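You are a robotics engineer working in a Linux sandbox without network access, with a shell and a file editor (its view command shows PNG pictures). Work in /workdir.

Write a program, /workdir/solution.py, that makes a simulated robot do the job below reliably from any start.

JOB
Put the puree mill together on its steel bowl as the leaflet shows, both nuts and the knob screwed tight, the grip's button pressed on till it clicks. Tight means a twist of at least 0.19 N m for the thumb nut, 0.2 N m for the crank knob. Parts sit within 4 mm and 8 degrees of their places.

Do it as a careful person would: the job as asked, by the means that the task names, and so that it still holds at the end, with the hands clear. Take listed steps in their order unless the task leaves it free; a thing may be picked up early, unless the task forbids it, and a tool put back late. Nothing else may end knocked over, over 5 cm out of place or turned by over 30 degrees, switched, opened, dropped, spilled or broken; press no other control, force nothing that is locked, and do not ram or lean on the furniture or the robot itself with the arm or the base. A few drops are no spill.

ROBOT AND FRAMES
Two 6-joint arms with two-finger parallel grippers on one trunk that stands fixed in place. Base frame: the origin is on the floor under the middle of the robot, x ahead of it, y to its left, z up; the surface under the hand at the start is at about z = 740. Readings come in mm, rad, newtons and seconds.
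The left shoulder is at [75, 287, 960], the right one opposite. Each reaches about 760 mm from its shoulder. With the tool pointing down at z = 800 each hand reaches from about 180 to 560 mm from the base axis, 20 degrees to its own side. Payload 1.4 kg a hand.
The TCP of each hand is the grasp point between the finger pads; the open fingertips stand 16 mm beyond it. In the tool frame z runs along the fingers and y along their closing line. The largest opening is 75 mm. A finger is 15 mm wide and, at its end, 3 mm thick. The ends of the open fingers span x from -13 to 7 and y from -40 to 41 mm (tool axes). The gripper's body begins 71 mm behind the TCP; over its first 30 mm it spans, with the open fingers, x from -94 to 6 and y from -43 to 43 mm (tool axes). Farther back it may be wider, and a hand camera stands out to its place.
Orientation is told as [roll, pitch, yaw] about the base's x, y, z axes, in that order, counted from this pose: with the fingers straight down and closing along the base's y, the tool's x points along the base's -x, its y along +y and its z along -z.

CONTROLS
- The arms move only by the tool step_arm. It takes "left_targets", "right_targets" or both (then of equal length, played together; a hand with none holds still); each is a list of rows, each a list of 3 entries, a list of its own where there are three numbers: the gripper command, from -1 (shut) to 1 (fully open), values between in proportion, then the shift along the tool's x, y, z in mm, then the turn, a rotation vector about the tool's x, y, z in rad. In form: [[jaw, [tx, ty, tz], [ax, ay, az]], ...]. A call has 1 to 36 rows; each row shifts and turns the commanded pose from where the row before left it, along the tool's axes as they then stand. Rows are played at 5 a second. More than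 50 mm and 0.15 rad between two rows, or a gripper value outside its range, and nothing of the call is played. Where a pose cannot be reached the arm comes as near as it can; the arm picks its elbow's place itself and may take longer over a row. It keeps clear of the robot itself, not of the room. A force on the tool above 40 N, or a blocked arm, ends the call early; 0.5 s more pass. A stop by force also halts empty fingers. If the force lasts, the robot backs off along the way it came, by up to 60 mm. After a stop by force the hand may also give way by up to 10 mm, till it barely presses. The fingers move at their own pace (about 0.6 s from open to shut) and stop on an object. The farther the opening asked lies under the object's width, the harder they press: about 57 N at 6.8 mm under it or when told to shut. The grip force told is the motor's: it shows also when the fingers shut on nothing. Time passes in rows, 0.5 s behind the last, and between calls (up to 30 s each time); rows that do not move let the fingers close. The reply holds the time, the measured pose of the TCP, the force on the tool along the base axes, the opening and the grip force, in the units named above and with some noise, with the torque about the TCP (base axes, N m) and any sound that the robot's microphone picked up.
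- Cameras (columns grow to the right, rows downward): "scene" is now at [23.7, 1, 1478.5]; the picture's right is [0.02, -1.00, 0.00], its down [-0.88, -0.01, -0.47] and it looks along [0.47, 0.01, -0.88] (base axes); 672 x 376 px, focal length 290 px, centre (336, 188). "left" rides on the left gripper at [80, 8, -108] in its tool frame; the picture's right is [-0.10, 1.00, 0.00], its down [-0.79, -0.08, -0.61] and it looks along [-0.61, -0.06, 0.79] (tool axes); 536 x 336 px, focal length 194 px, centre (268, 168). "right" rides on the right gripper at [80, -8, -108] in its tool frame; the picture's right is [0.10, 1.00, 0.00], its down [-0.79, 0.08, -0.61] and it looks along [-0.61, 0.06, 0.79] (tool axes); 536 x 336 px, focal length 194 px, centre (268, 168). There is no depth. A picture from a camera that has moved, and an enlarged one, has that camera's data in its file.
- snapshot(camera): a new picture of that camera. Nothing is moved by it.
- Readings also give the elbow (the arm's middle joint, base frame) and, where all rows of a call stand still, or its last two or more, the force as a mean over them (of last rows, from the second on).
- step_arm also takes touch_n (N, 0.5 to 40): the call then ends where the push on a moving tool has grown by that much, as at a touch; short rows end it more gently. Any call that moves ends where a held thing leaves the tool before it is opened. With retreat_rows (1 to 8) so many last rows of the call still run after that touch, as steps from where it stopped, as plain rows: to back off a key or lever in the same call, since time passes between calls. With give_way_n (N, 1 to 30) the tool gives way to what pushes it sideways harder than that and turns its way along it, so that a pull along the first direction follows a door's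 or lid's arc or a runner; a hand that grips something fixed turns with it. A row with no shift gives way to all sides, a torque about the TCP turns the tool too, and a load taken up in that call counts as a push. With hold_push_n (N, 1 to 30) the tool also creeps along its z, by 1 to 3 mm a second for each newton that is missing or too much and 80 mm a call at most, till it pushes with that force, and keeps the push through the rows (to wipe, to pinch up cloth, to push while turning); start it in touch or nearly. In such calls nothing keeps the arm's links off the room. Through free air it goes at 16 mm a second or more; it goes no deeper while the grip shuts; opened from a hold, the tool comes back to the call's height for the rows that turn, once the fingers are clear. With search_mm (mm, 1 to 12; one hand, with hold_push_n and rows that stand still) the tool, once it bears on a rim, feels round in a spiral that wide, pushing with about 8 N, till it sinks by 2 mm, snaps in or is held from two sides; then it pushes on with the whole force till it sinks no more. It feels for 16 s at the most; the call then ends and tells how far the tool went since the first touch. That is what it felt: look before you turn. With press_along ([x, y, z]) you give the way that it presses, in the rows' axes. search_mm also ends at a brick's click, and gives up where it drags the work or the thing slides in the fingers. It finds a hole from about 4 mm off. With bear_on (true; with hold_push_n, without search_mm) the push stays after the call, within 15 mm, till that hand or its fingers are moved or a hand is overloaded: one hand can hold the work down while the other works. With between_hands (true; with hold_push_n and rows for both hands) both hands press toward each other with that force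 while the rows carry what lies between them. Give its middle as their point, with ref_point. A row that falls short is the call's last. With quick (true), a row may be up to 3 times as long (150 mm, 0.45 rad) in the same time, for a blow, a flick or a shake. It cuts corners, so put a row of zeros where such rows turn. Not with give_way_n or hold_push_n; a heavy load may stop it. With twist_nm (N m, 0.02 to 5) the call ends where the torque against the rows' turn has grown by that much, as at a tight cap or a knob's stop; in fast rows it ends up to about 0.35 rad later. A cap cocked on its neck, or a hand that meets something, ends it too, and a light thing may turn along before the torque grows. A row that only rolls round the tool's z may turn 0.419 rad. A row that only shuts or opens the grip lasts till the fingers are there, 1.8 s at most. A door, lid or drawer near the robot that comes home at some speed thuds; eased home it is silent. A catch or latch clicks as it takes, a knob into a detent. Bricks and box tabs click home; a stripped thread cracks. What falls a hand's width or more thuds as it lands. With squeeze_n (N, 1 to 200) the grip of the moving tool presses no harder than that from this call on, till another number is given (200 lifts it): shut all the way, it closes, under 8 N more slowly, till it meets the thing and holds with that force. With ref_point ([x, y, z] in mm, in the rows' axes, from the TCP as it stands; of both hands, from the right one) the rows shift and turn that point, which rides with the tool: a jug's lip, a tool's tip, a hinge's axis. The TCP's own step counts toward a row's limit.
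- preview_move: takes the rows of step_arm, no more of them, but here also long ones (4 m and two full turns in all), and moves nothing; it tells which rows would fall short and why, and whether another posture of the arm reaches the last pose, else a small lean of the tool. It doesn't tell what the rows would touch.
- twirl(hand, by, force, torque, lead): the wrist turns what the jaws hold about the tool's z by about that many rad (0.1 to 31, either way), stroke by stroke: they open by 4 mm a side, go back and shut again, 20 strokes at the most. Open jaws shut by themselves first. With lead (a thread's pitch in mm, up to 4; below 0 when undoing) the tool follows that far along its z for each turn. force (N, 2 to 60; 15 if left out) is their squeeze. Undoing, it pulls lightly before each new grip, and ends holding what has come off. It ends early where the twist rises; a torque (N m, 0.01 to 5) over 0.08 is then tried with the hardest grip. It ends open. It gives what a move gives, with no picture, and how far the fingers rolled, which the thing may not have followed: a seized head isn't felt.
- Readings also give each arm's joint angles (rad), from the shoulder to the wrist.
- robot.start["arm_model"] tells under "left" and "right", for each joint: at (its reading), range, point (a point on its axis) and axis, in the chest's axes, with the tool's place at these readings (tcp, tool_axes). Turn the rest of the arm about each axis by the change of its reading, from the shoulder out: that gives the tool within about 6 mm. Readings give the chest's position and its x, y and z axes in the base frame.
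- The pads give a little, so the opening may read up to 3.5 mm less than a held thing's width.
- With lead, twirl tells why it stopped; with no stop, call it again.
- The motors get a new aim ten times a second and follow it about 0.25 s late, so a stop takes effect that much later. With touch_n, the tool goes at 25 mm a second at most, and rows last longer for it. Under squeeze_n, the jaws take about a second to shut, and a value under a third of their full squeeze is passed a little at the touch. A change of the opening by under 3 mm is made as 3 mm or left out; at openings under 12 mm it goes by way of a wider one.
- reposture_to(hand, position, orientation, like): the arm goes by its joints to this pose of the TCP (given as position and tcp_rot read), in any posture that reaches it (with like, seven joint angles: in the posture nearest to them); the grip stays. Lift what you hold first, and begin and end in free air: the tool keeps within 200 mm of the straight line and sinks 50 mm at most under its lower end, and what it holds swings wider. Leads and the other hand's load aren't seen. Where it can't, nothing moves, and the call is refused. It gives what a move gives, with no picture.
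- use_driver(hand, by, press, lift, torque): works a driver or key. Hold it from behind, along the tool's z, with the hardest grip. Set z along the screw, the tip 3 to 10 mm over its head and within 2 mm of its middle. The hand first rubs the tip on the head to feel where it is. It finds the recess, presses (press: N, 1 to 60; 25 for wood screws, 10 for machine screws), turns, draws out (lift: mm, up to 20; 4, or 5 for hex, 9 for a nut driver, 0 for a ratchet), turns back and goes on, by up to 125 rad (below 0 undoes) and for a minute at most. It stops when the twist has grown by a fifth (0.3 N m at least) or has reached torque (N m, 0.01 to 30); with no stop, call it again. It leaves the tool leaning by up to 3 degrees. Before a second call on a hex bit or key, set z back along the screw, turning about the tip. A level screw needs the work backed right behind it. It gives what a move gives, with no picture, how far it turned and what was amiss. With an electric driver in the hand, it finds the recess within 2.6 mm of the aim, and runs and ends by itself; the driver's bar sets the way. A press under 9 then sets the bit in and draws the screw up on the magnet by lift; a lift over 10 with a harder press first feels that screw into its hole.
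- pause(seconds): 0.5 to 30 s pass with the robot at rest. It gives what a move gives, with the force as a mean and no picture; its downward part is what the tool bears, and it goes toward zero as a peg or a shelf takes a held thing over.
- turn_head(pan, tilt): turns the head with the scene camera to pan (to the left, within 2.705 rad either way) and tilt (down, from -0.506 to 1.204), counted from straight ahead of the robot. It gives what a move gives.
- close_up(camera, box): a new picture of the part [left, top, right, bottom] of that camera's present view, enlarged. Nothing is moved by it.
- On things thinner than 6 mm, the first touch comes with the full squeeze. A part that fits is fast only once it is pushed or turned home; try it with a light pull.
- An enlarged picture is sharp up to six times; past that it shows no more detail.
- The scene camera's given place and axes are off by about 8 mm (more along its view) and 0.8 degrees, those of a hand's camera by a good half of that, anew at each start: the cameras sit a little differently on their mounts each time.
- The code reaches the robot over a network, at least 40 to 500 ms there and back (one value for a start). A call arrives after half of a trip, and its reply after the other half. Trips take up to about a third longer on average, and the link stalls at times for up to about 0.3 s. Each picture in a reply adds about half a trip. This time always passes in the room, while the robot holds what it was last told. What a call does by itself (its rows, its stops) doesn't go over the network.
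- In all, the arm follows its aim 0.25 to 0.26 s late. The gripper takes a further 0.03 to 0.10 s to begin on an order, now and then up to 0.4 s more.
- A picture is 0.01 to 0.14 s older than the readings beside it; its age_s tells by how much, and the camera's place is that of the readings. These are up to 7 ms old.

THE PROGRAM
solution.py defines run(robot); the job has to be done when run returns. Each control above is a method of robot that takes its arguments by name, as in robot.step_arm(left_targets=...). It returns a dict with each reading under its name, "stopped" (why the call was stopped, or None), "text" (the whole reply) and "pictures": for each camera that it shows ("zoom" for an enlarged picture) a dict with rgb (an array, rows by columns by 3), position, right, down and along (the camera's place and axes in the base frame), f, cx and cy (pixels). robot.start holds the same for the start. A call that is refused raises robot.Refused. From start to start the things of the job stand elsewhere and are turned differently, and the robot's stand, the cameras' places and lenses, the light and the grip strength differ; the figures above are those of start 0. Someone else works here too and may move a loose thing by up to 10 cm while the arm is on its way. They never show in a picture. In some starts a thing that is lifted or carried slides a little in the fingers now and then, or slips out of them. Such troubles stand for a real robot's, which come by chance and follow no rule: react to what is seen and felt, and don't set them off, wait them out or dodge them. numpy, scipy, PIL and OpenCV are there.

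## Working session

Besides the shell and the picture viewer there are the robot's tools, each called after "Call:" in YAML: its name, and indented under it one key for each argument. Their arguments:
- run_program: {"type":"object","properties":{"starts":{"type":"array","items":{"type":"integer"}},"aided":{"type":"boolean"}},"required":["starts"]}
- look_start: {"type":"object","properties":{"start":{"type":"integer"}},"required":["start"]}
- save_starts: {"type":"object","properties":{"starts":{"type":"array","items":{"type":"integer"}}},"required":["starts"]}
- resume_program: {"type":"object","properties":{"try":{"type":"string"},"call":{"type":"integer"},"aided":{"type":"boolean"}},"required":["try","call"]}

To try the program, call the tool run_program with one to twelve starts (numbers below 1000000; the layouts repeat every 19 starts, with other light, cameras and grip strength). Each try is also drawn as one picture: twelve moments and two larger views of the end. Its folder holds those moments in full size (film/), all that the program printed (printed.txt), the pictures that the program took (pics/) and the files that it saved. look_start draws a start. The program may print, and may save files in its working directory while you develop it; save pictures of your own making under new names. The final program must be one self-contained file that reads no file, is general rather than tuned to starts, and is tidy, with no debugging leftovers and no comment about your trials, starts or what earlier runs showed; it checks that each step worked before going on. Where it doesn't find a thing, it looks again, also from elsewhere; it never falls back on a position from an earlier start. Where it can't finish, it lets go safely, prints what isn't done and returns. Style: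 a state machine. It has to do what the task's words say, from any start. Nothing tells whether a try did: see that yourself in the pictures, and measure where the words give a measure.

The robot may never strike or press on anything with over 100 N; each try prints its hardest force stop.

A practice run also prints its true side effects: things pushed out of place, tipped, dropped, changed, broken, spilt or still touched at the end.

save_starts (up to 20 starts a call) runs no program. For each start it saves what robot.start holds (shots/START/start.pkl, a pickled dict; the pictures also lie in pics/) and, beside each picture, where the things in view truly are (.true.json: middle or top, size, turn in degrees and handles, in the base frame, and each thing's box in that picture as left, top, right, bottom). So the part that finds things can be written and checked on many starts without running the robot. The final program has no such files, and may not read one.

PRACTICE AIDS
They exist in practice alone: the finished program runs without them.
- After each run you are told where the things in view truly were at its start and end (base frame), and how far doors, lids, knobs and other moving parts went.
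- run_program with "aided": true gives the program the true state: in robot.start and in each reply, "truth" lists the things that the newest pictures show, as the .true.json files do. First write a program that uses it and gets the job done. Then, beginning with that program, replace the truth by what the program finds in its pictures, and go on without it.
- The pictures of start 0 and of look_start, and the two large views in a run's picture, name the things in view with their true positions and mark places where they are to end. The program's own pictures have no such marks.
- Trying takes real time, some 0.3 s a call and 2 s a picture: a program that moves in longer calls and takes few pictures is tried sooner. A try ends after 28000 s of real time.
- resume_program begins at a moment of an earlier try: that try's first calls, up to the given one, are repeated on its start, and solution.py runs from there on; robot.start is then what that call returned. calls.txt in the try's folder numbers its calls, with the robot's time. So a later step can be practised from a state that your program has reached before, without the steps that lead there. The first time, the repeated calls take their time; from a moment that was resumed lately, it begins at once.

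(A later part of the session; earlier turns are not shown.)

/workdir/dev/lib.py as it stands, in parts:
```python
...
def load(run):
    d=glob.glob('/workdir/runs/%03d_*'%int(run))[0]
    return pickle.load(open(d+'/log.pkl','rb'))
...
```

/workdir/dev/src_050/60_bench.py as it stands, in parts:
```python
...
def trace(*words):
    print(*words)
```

View /workdir/runs/050_start109/film.png

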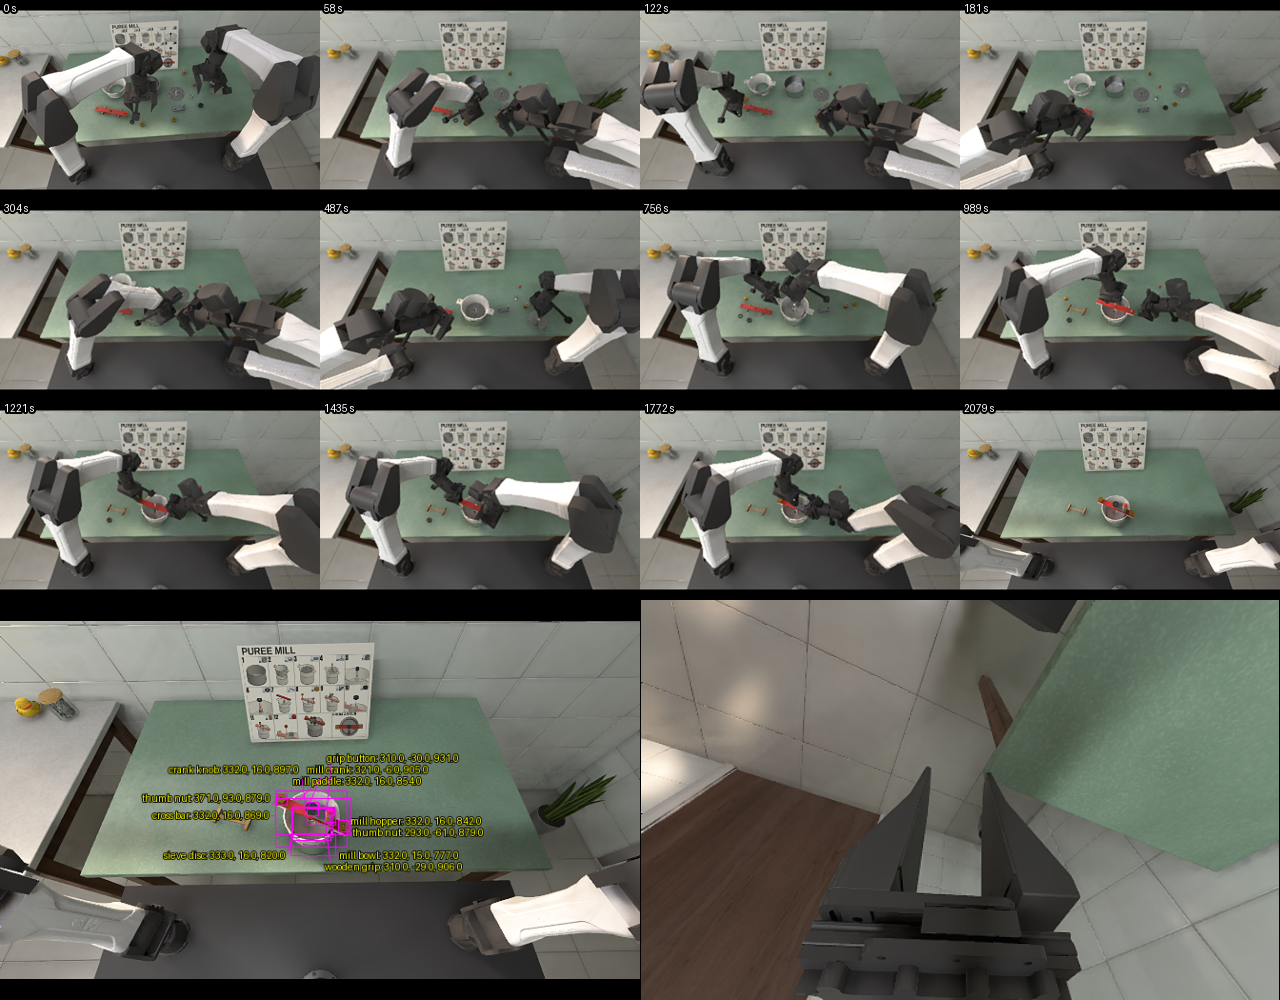

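```bash
cd /workdir; for d in runs/049_* runs/050_*; do echo -n "$d: "; awk '/== BRACE/{f=1;p=$5 substr($6,1,4)} /raised/&&f{printf "%s %s/%s  ",substr(p,1,1) substr(p,length(p)-3),$4,$5;f=0}' $d/trace.txt; echo; done; ls -d runs/*/pics runs/*/log.pkl 2>/dev/null; du -sh runs; df -h /workdir | tail -1
```

```text
runs/049_start105: 
runs/049_start106: rpadd 10.5/1.2  rspri 6.7/1.7  lcoll 7.1/2.2  ltbar 7.1/1.8  lleft 3.9/0.1  rrigh 5.2/2.2  lknob 4.3/1.7  rbutt 3.6/1.8  
runs/049_start107: rpadd 8.1/3.6  rspri 6.9/2.1  lcoll 4.9/1.9  ltbar 7.7/1.9  lleft 6.2/1.8  rrigh 6.6/2.3  rknob 0.5/0.7  lbutt 4.6/1.4  lbutt 7.8/2.9  
runs/049_start108: rpadd 8.2/1.2  rspri 6.5/2.0  rcoll 5.6/1.8  ltbar 6.6/1.9  lleft 6.9/1.6  rrigh 6.9/1.9  rknob 4.8/2.0  lbutt 4.8/1.8  
runs/050_start102: rpadd 10.8/1.3  rspri 6.9/2.5  rcoll 5.3/2.3  rtbar 6.2/2.0  lleft 5.2/1.9  rrigh 5.7/2.0  lknob 5.3/2.2  rbutt 9.2/4.2  rbutt 4.3/2.1  
runs/050_start105: rpadd 9.0/1.8  rspri 6.3/2.6  rcoll 6.4/2.7  ltbar 6.3/2.1  ltbar 6.4/1.6  lleft 5.9/1.5  rrigh 5.9/2.3  rknob 5.0/2.0  lbutt 3.4/0.8  
runs/050_start109: rpadd 9.8/0.9  rspri 2.6/1.2  rspri 4.8/1.5  lcoll 6.1/2.8  ltbar 6.1/2.3  lleft 3.8/0.6  rrigh 4.2/1.6  lknob 5.5/2.1  rbutt 3.7/1.5  
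runs/050_start110: rpadd 5.4/1.6  lspri 5.3/1.5  rcoll 4.6/2.0  
runs/050_start111: rpadd 9.3/1.5  lspri 5.0/1.7  rcoll 5.3/2.3  ltbar 5.3/1.9  lleft 3.9/2.4  rrigh 6.5/2.7  rknob 5.1/2.2  lbutt 4.9/1.7  
runs/050_start112: rpadd 8.6/1.3  lspri 5.2/2.4  lspri 5.8/2.4  rcoll 6.6/1.7  ltbar 5.6/2.5  lleft 5.1/1.5  rrigh 5.0/2.3  
runs/050_start113: rpadd 5.8/2.1  lspri 4.1/1.3  lcoll 5.7/2.1  ltbar 5.1/1.2  ltbar 6.0/1.7  ltbar 5.5/2.0  ltbar 3.0/1.0  ltbar 4.8/1.4  lleft 6.3/2.3  rrigh 5.8/2.2  rknob 3.7/1.5  lbutt 5.3/1.9  
runs/050_start114: rpadd 11.0/1.2  rspri 6.1/1.9  rcoll 6.3/1.9  ltbar 5.8/2.2  lleft 5.3/1.6  rrigh 5.6/1.7  lknob 6.2/2.4  rbutt 4.5/1.6  
runs/003_start0/log.pkl
runs/005_start0/log.pkl
runs/028_start22/log.pkl
runs/028_start25/log.pkl
runs/028_start32/log.pkl
runs/028_start38/log.pkl
runs/029_start32/log.pkl
runs/030_start32/log.pkl
runs/033_start22/log.pkl
runs/033_start25/log.pkl
runs/033_start29/log.pkl
runs/033_start38/log.pkl
runs/034_start25/log.pkl
runs/039_start25/log.pkl
runs/039_start38/log.pkl
runs/039_start44/log.pkl
runs/039_start57/log.pkl
runs/042_start25/log.pkl
runs/042_start32/log.pkl
runs/042_start34/log.pkl
runs/042_start38/log.pkl
runs/048_start100/log.pkl
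runs/048_start102/log.pkl
runs/048_start103/log.pkl
runs/048_start104/log.pkl
runs/048_start96/log.pkl
runs/048_start97/log.pkl
runs/048_start98/log.pkl
runs/048_start99/log.pkl
runs/049_start105/log.pkl
runs/049_start106/log.pkl
runs/049_start107/log.pkl
runs/049_start108/log.pkl
5.2G	runs
/dev/vda        252G  6.9G   75G   9% /
```

```bash
cd /workdir; grep -h "Setback" runs/04[89]_*/printed.txt runs/050_*/printed.txt | sed -E 's/^\[[^]]*\] //' | sort | uniq -c | cut -c1-150; for d in runs/049_start10[678] runs/050_*; do echo -n "$d: "; awk '/== SCREW/{printf "\n  %s%s:",$6,$7} / tighten /{printf " %.2f",$5-$6} / stroke /{printf "%s",($5=="True"?"|":".")}' $d/trace.txt; echo; done
```

```text
      5 Setback: the button is not seen where it was.
      1 Setback: the collar is not seen where it was.
      8 Setback: the collar is nowhere to be seen.
      1 Setback: the crank cannot be reached.
      1 Setback: the crank is not home.
      3 Setback: the crank is not seen where it was.
      5 Setback: the crank is nowhere to be seen.
      1 Setback: the hopper does not go on.
      1 Setback: the hopper is not home.
      1 Setback: the hopper is not on the mill.
      6 Setback: the hopper is not seen where it was.
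      3 Setback: the hopper is nowhere to be seen.
      1 Setback: the knob is not seen where it was.
     10 Setback: the left arm stopped: out of reach.
      1 Setback: the left arm stopped: stopped in row 5 (left hand): the held thing left the tool; the commanded pose is now the measured one.
      2 Setback: the left nut is not seen where it was.
      1 Setback: the mill does not follow the hand that holds it.
      4 Setback: the paddle cannot be reached.
      1 Setback: the paddle is not seen where it was.
     10 Setback: the right arm cannot get out of the way.
      1 Setback: the right arm stopped: out of reach.
      2 Setback: the right arm stopped: stopped in row 5 (right hand): the held thing left the tool; the commanded pose is now the measured one.
      1 Setback: the right arm stopped: stopped in row 6 (right hand): the held thing left the tool; the commanded pose is now the measured one.
runs/049_start106: 
  leftnut:..........| 0.35 0.32 0.40|
  rightnut:..........| 0.31 0.40|
  knob:...........................| 0.06 0.10 0.07 0.08 0.14 0.12 0.19| 0.21 0.14 0.16 0.23 0.18 0.23 0.27 0.34 0.27 0.29 0.24 0.25 0.24|
runs/049_start107: 
  leftnut:..........| 0.32 0.36 0.25 0.47|
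  rightnut:..........| 0.30 0.29 0.52|
  knob:..................................| 0.11 0.05 0.04 0.09 0.08 0.08 0.17 0.13 0.10 0.12| 0.11 0.14 0.11 0.18 0.15 0.19 0.31 0.21 0.24 0.29|
runs/049_start108: 
  leftnut:..........| 0.27 0.31 0.40|
  rightnut:..........| 0.36|
  knob:.............................| 0.08 0.06 0.03 0.08 0.20 0.14| 0.16 0.22 0.18 0.21 0.24 0.25 0.20 0.24 0.43|
runs/050_start102: 
  leftnut:..........| 0.33 0.41|
  rightnut:..........| 0.41|
  knob:......................................| 0.04 0.11 0.07 0.05 0.17 0.09 0.14| 0.16 0.17 0.19 0.12 0.20 0.16 0.19 0.27 0.19|
runs/050_start105: 
  leftnut:..........| 0.22 0.06 0.04 0.15 0.16 0.22 0.23 0.21 0.20 0.26 0.31 0.34 0.45|
  rightnut:..........| 0.36|
  knob:..........................................| 0.05 0.05 0.13 0.07 0.08| 0.15 0.14 0.12 0.20 0.23 0.22 0.21 0.19| 0.24 0.19 0.33 0.19 0.28 0.36|
runs/050_start109: 
  leftnut:..........| 0.37|
  rightnut:..........| 0.30 0.35 0.51|
  knob:...........................| 0.06 0.12 0.05 0.09 0.12 0.08 0.11 0.18 0.11 0.20 0.19 0.21| 0.25 0.23 0.22 0.26 0.30 0.25 0.26 0.23 0.28 0.30 0.31 0.28 0.48|
runs/050_start110: 
runs/050_start111: 
  leftnut:..........| 0.27 0.32 0.44|
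  rightnut:.................................| 0.39|
  knob:........................................................| 0.27 0.29 0.13 0.26 0.27 0.38|
runs/050_start112: 
  leftnut:..........| 0.94|
  rightnut:..........| 0.54|
runs/050_start113: 
  leftnut:..........| 0.30 0.45|
  rightnut:..........| 0.42|
  knob:.........................| 0.04 0.05 0.05 0.19 0.08 0.11 0.13 0.13 0.13| 0.25 0.19 0.17 0.33 0.30 0.28 0.42|
runs/050_start114: 
  leftnut:..........| 0.40|
  rightnut:..........| 0.32 0.41|
  knob:...........................................| 0.07 0.11 0.11 0.09 0.12 0.12 0.10| 0.20 0.12 0.14 0.17 0.17 0.24 0.22 0.26| 0.23 0.26 0.34 0.43|
```

```bash
cd /workdir; cat runs/050_start102/printed.txt; ls runs/049_start106; grep -n "tighten\|stroke" runs/050_start102/trace.txt | tail -24 | cut -c1-170; python3 - <<'E'
import pickle
L=pickle.load(open('/workdir/runs/049_start106/log.pkl','rb'))
for x in L[::-1]:
    if x[3].get('truth'):
        for t in x[3]['truth']:
            if 'knob' in t['name'] or 'nut' in t['name']: print(t)
        break
print(L[-1][3].keys())
print(L[-1][3]['text'])
E
```

```text
[492 t1077] The left nut is tightened with 0.41 N m.
[598 t1276] The right nut is tightened with 0.41 N m.
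[890 t1728] The knob is tightened with 0.27 N m.
[973 t1876] Setback: the mill does not follow the hand that holds it.
[1025 t1993] The button clicked.
[1045 t2029] The mill is assembled.
end call 1045 t2029 mounted 13 cpu 201
calls.txt
ck
film.png
log.pkl
printed.txt
solution.py
trace.txt
683:844 1672 stroke 34 False 0.87 0.09 28.4 33.7 None
684:848 1678 stroke 35 False 0.86 0.06 28.7 33.7 None
685:852 1684 stroke 36 False 0.86 0.1 28.7 35.0 None
691:858 1690 stroke 37 False 0.86 0.07 29.0 35.2 None
692:862 1697 stroke 38 True 0.93 -0.02 28.1 31.4 stopped in row 4 (left hand): the torque grew by the amount asked; the commanded pose is now the measured one
698:868 1703 tighten 1.59 0.13 0.09 [-1.15  0.57 -2.01  0.    0.    0.01]
699:869 1704 tighten 1.34 0.2 0.09 [-0.81  0.25 -1.71  0.    0.01  0.01]
700:870 1704 tighten 1.24 0.16 0.09 [-0.52  0.76 -1.51 -0.01  0.01  0.02]
701:871 1706 tighten 1.14 0.14 0.09 [-0.67  0.57 -1.31 -0.    0.01  0.02]
702:872 1706 tighten 1.04 0.26 0.09 [-0.58  0.38 -1.01 -0.    0.01  0.02]
703:873 1707 tighten 0.94 0.18 0.09 [-0.46  0.51 -1.2   0.    0.01  0.02]
704:874 1708 tighten 0.84 0.23 0.09 [-0.56  0.62 -1.1  -0.    0.    0.02]
705:874 1708 stroke 39 True 0.87 0.23 28.4 58.9 None
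711:881 1719 tighten 1.59 0.25 0.09 [-0.48  0.4   0.16  0.    0.    0.02]
712:882 1720 tighten 1.49 0.26 0.09 [ 0.09  0.53  0.76 -0.    0.    0.03]
713:883 1721 tighten 1.39 0.28 0.09 [-0.81 -0.06  0.56 -0.    0.    0.02]
714:884 1722 tighten 1.29 0.21 0.09 [-0.36  0.06  0.87 -0.    0.    0.03]
715:885 1723 tighten 1.19 0.29 0.09 [-0.46  0.37  0.77 -0.    0.01  0.03]
716:886 1724 tighten 1.09 0.25 0.09 [-0.33 -0.48  1.07 -0.01  0.01  0.03]
717:887 1725 tighten 0.99 0.28 0.09 [-0.44 -0.27  0.97 -0.    0.01  0.04]
718:888 1726 tighten 0.89 0.36 0.09 [-0.44 -0.17  0.97 -0.    0.01  0.04]
719:889 1726 tighten 0.79 0.28 0.09 [-0.14 -0.47  1.37 -0.01  0.01  0.04]
720:889 1726 stroke 40 True 0.89 0.28 28.7 59.1 None
721:890 1728 ## The knob is tightened with 0.27 N m.
{'name': 'thumb nut', 'centre': [353.0, 92.0, 879.0], 'size': [26.0, 26.0, 14.0], 'yaw': -112.0, 'tilt': 0, 'foot_top_z': [872.0, 886.0]}
{'name': 'thumb nut', 'centre': [288.0, -67.0, 879.0], 'size': [26.0, 26.0, 14.0], 'yaw': 2.0, 'tilt': 0, 'foot_top_z': [872.0, 886.0]}
{'name': 'crank knob', 'centre': [320.0, 12.0, 897.0], 'size': [30.0, 30.0, 14.0], 'yaw': -75.0, 'tilt': 0, 'foot_top_z': [890.0, 904.0]}
dict_keys(['stopped', 'text', 'time', 'left_position', 'left_tcp_rot', 'left_ft_force', 'left_wrist_torque', 'left_gripper_width', 'left_gripper_force', 'left_joint angles', 'left_elbow', 'right_position', 'right_tcp_rot', 'right_ft_force', 'right_wrist_torque', 'right_gripper_width', 'right_gripper_force', 'right_joint angles', 'right_elbow', "right joints allow a turn about the tool's z of", 'chest position', 'chest axes', 'head pan, tilt', 'truth'])
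time: 1865.7
left_position: [122.1, 531.1, 1000.4]
left_tcp_rot: [-0.047, -0.012, 1.295]
left_ft_force: [-0.5, -1.7, -0.8]
left_wrist_torque: [0.03, -0.03, 0.0]
left_gripper_width: 74.5
left_gripper_force: 0.0
left_joint angles: [-1.333, 0.035, 0.0, 1.709, 1.389, 1.524, -0.038]
left_elbow: [67.1, 328.0, 1223.8]
right_position: [135.1, -523.8, 991.7]
right_tcp_rot: [-0.004, 0.033, -1.265]
right_ft_force: [1.5, -0.7, 0.7]
right_wrist_torque: [0.01, -0.03, 0.04]
right_gripper_width: 32.8
right_gripper_force: 0.1
right_joint angles: [-1.248, 0.061, 0.0, 1.723, 1.391, 1.573, 0.017]
right_elbow: [71.1, -334.2, 1224.1]
right joints allow a turn about the tool's z of: [2.094, -2.094]
chest position: [0.2, 0.1, 960.0]
chest axes: [[1.0, 0.0, 0.0], [0.0, 1.0, 0.0], [0.0, 0.0, 1.0]]
head pan, tilt: [0.002, 1.052]
```

```bash
cd /workdir; for d in runs/049_start106 runs/050_start102 runs/050_start109 runs/050_start105; do echo $d; awk '/== SCREW.*knob/{f=1} /== FETCH.*grip/{f=0} f&&/measure knob|stroke|measure hopper/' $d/trace.txt | tail -12 | sed -E 's/measure ([a-z]+).*(z\[.*)/\1 \2/; s/stopped.*//' | cut -c1-100 | paste - - -; done
```

```text
runs/049_start106
872 1616 knob z[892.0, 908.0] yaw-86.0 tilt2	875 1625 stroke 25 False 0.46 0.1 28.6 30.4 None	879 1631 stroke 26 False 0.46 0.1 28.6 30.8 None
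883 1638 stroke 27 True 0.68 -0.04 28.3 29.0 	887 1640 hopper z[798.0, 891.0] yaw66.0 tilt2	887 1640 knob z[891.0, 907.0] yaw64.0 tilt2
895 1648 stroke 28 True 0.48 0.29 28.3 51.1 None	899 1650 hopper z[798.0, 891.0] yaw66.0 tilt2	899 1650 knob z[891.0, 907.0] yaw-8.0 tilt2
914 1667 stroke 29 True 0.51 0.34 28.8 51.3 None	927 1680 hopper z[800.0, 884.0] yaw68.0 tilt0	931 1680 knob z[890.0, 904.0] yaw-74.0 tilt0
runs/050_start102
856 1686 hopper z[798.0, 890.0] yaw68.0 tilt2	856 1686 knob z[891.0, 907.0] yaw-89.0 tilt2	858 1690 stroke 37 False 0.86 0.07 29.0 35.2 None
862 1697 stroke 38 True 0.93 -0.02 28.1 31.4 	866 1699 hopper z[798.0, 890.0] yaw68.0 tilt2	866 1699 knob z[891.0, 906.0] yaw171.0 tilt2
874 1708 stroke 39 True 0.87 0.23 28.4 58.9 None	878 1711 hopper z[798.0, 890.0] yaw68.0 tilt2	878 1711 knob z[891.0, 906.0] yaw117.0 tilt2
889 1726 stroke 40 True 0.89 0.28 28.7 59.1 None	901 1738 hopper z[800.0, 884.0] yaw62.0 tilt0	905 1738 knob z[890.0, 904.0] yaw58.0 tilt0
runs/050_start109
832 1804 knob z[892.0, 907.0] yaw156.0 tilt2	835 1814 stroke 25 False 0.46 0.07 28.6 28.9 None	839 1821 stroke 26 False 0.46 0.07 28.6 23.5 None
843 1828 stroke 27 True 1.08 -0.08 28.6 27.9 	847 1830 hopper z[798.0, 891.0] yaw-116.0 tilt2	847 1830 knob z[891.0, 907.0] yaw-37.0 tilt2
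860 1847 stroke 28 True 0.49 0.28 28.6 59.7 None	864 1851 hopper z[798.0, 890.0] yaw-116.0 tilt2	864 1851 knob z[891.0, 907.0] yaw-114.0 tilt2
879 1873 stroke 29 True 0.51 0.55 27.7 59.1 None	891 1886 hopper z[800.0, 884.0] yaw-116.0 tilt0	895 1886 knob z[890.0, 904.0] yaw179.0 tilt0
runs/050_start105
902 1553 stroke 42 True -1.53 -0.1 28.2 31.7 	906 1555 hopper z[799.0, 889.0] yaw115.0 tilt2	906 1555 knob z[891.0, 906.0] yaw-172.0 tilt2
912 1562 stroke 43 True -1.82 0.16 28.1 59.2 None	916 1564 hopper z[799.0, 888.0] yaw115.0 tilt1	916 1564 knob z[891.0, 906.0] yaw138.0 tilt1
926 1576 stroke 44 True -1.81 0.27 28.6 59.2 None	930 1578 hopper z[799.0, 888.0] yaw115.0 tilt1	930 1578 knob z[891.0, 906.0] yaw90.0 tilt1
937 1585 stroke 45 True -1.65 0.44 28.1 59.3 None	949 1595 hopper z[800.0, 884.0] yaw114.0 tilt0	953 1595 knob z[890.0, 904.0] yaw60.0 tilt0
```

```bash
cd /workdir; python3 - <<'E'
import pickle,re
for s in (106,107,108):
    L=pickle.load(open(f'/workdir/runs/049_start{s}/log.pkl','rb'))
    marks=[int(l.split()[0]) for l in open(f'/workdir/runs/049_start{s}/trace.txt') if 'tightened' in l]
    print(s,marks)
    last=None
    for n,name,k,r in L:
        if n<marks[0]-8 or not r.get('truth'): continue
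        T={}
        for t in r['truth']: T.setdefault(t['name'],[]).append(t)
        if 'mill hopper' not in T: continue
        h=T['mill hopper'][0]
        nuts={('L' if t['centre'][1]>h['centre'][1] else 'R'):(t['yaw']-h['yaw'])%360 for t in T.get('thumb nut',[]) if t['centre'][2]>860}
        row=(nuts.get('L'), nuts.get('R') if n>marks[1]-8 else None, (T['crank knob'][0]['yaw']-T['mill paddle'][0]['yaw'])%360 if n>marks[2]-20 and 'crank knob' in T and 'mill paddle' in T else None)
        if last is None or any(a is not None and (b is None or abs(a-b)>2) for a,b in zip(row,last)): print('  ',n,row); last=tuple(a if a is not None else b for a,b in zip(row,last or row))
    print('   end',n,row)
E
```

```text
106 [565, 673, 915]
   557 (193.0, None, None)
   562 (187.0, None, None)
   563 (183.0, None, None)
   564 (180.0, None, None)
   666 (180.0, 301.0, None)
   671 (180.0, 297.0, None)
   672 (180.0, 294.0, None)
   896 (180.0, 294.0, 21.0)
   902 (180.0, 294.0, 11.0)
   903 (180.0, 294.0, 5.0)
   904 (180.0, 294.0, 0.0)
   905 (180.0, 294.0, 354.0)
   906 (180.0, 294.0, 349.0)
   907 (180.0, 294.0, 343.0)
   908 (180.0, 294.0, 338.0)
   909 (180.0, 294.0, 335.0)
   910 (180.0, 294.0, 330.0)
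   911 (181.0, 295.0, 326.0)
   912 (181.0, 295.0, 321.0)
   913 (181.0, 295.0, 316.0)
   914 (181.0, 295.0, 313.0)
   end 1032 (180.0, 294.0, 313.0)
107 [649, 757, 1031]
   641 (51.0, None, None)
   645 (46.0, None, None)
   646 (42.0, None, None)
   647 (38.0, None, None)
   648 (35.0, None, None)
   750 (36.0, 311.0, None)
   754 (35.0, 307.0, None)
   755 (35.0, 303.0, None)
   756 (35.0, 299.0, None)
   1012 (36.0, 300.0, 357.0)
   1013 (36.0, 300.0, 352.0)
   1014 (36.0, 300.0, 345.0)
   1016 (36.0, 300.0, 342.0)
   1021 (36.0, 300.0, 332.0)
   1022 (36.0, 300.0, 326.0)
   1023 (36.0, 300.0, 321.0)
   1024 (36.0, 300.0, 315.0)
   1025 (36.0, 299.0, 309.0)
   1026 (36.0, 299.0, 304.0)
   1027 (36.0, 299.0, 298.0)
   1028 (35.0, 299.0, 292.0)
   1029 (35.0, 299.0, 288.0)
   1030 (35.0, 299.0, 285.0)
   end 1186 (35.0, 299.0, 285.0)
108 [491, 598, 850]
   483 (296.0, None, None)
   488 (288.0, None, None)
   489 (284.0, None, None)
   490 (281.0, None, None)
   591 (280.0, 262.0, None)
   597 (280.0, 251.0, None)
   831 (281.0, 252.0, 263.0)
   832 (281.0, 252.0, 249.0)
   833 (281.0, 252.0, 234.0)
   834 (281.0, 252.0, 221.0)
   835 (281.0, 252.0, 218.0)
   841 (281.0, 252.0, 206.0)
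   842 (281.0, 252.0, 202.0)
   843 (281.0, 252.0, 196.0)
   844 (281.0, 252.0, 191.0)
   845 (281.0, 252.0, 185.0)
   846 (281.0, 252.0, 179.0)
   847 (281.0, 252.0, 174.0)
   848 (280.0, 252.0, 168.0)
   849 (280.0, 252.0, 163.0)
   end 955 (280.0, 252.0, 163.0)
```

```bash
cd /workdir; python3 - <<'E'
import pickle,re,numpy as np,glob
out=[]
for d in sorted(glob.glob('runs/04[89]_*')):
    try: L={x[0]:x for x in pickle.load(open(d+'/log.pkl','rb'))}
    except Exception as e: continue
    T=[l.split() for l in open(d+'/trace.txt')]
    st=None
    for i,t in enumerate(T):
        if len(t)>3 and t[2]=='==': st=t[3];part=t[-1]
        if len(t)>5 and st=='BRACE' and t[2]=='grips' and t[4]=='True':
            n=int(t[0]);side=t[3]
            prev=max(m for m in L if m<n and L[m][1]=='step_arm')
            dz=L[n][3][side+'_position'][2]-L[prev][3][side+'_position'][2]
            s=[u for u in T[:i] if len(u)>2 and u[2]=='settle'][-1]
            miss=[float(v) for v in re.findall(r'-?\d+\.\d*',' '.join(s[3:]))][2]
            r=next((u for u in T[i:i+8] if u[2]=='raised'),None)
            if r: out.append((dz-5+miss,float(r[3])));print(f'{part[:4]} {dz-5+miss:.1f} {r[3]}',end=' | ')
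    print()
o=np.array(out);print(np.corrcoef(o.T)[0,1],o.mean(0),o.std(0),(o[:,0]-o[:,1]).std())
E
```

```text
nut 3.4 5.6 | 



nut 2.9 3.7 | nut 3.1 6.1 | knob 1.8 4.9 | butt 3.6 4.3 | 

nut 3.7 5.2 | nut 3.1 6.8 | knob 0.0 5.1 | butt 4.3 4.9 | 
nut 6.1 5.4 | nut 5.4 3.7 | nut 5.7 6.1 | nut 3.3 6.2 | knob 0.2 3.8 | butt 5.3 6.4 | 

padd 7.3 10.5 | spri 3.6 6.7 | coll 4.4 7.1 | bar 6.3 7.1 | nut 6.2 3.9 | nut 2.2 5.2 | knob 1.3 4.3 | butt 3.0 3.6 | 
padd 5.6 8.1 | spri 4.9 6.9 | coll 3.3 4.9 | bar 4.7 7.7 | nut 4.7 6.2 | nut 2.8 6.6 | knob 0.5 0.5 | butt 3.7 4.6 | butt 4.5 7.8 | 
padd 6.2 8.2 | spri 4.5 6.5 | coll 5.1 5.6 | bar 5.9 6.6 | nut 5.5 6.9 | nut 3.9 6.9 | knob 1.5 4.8 | butt 3.6 4.8 | 
0.6046652245022301 [3.9315 5.755 ] [1.7299112  1.68299584] 1.5179534742540677
```

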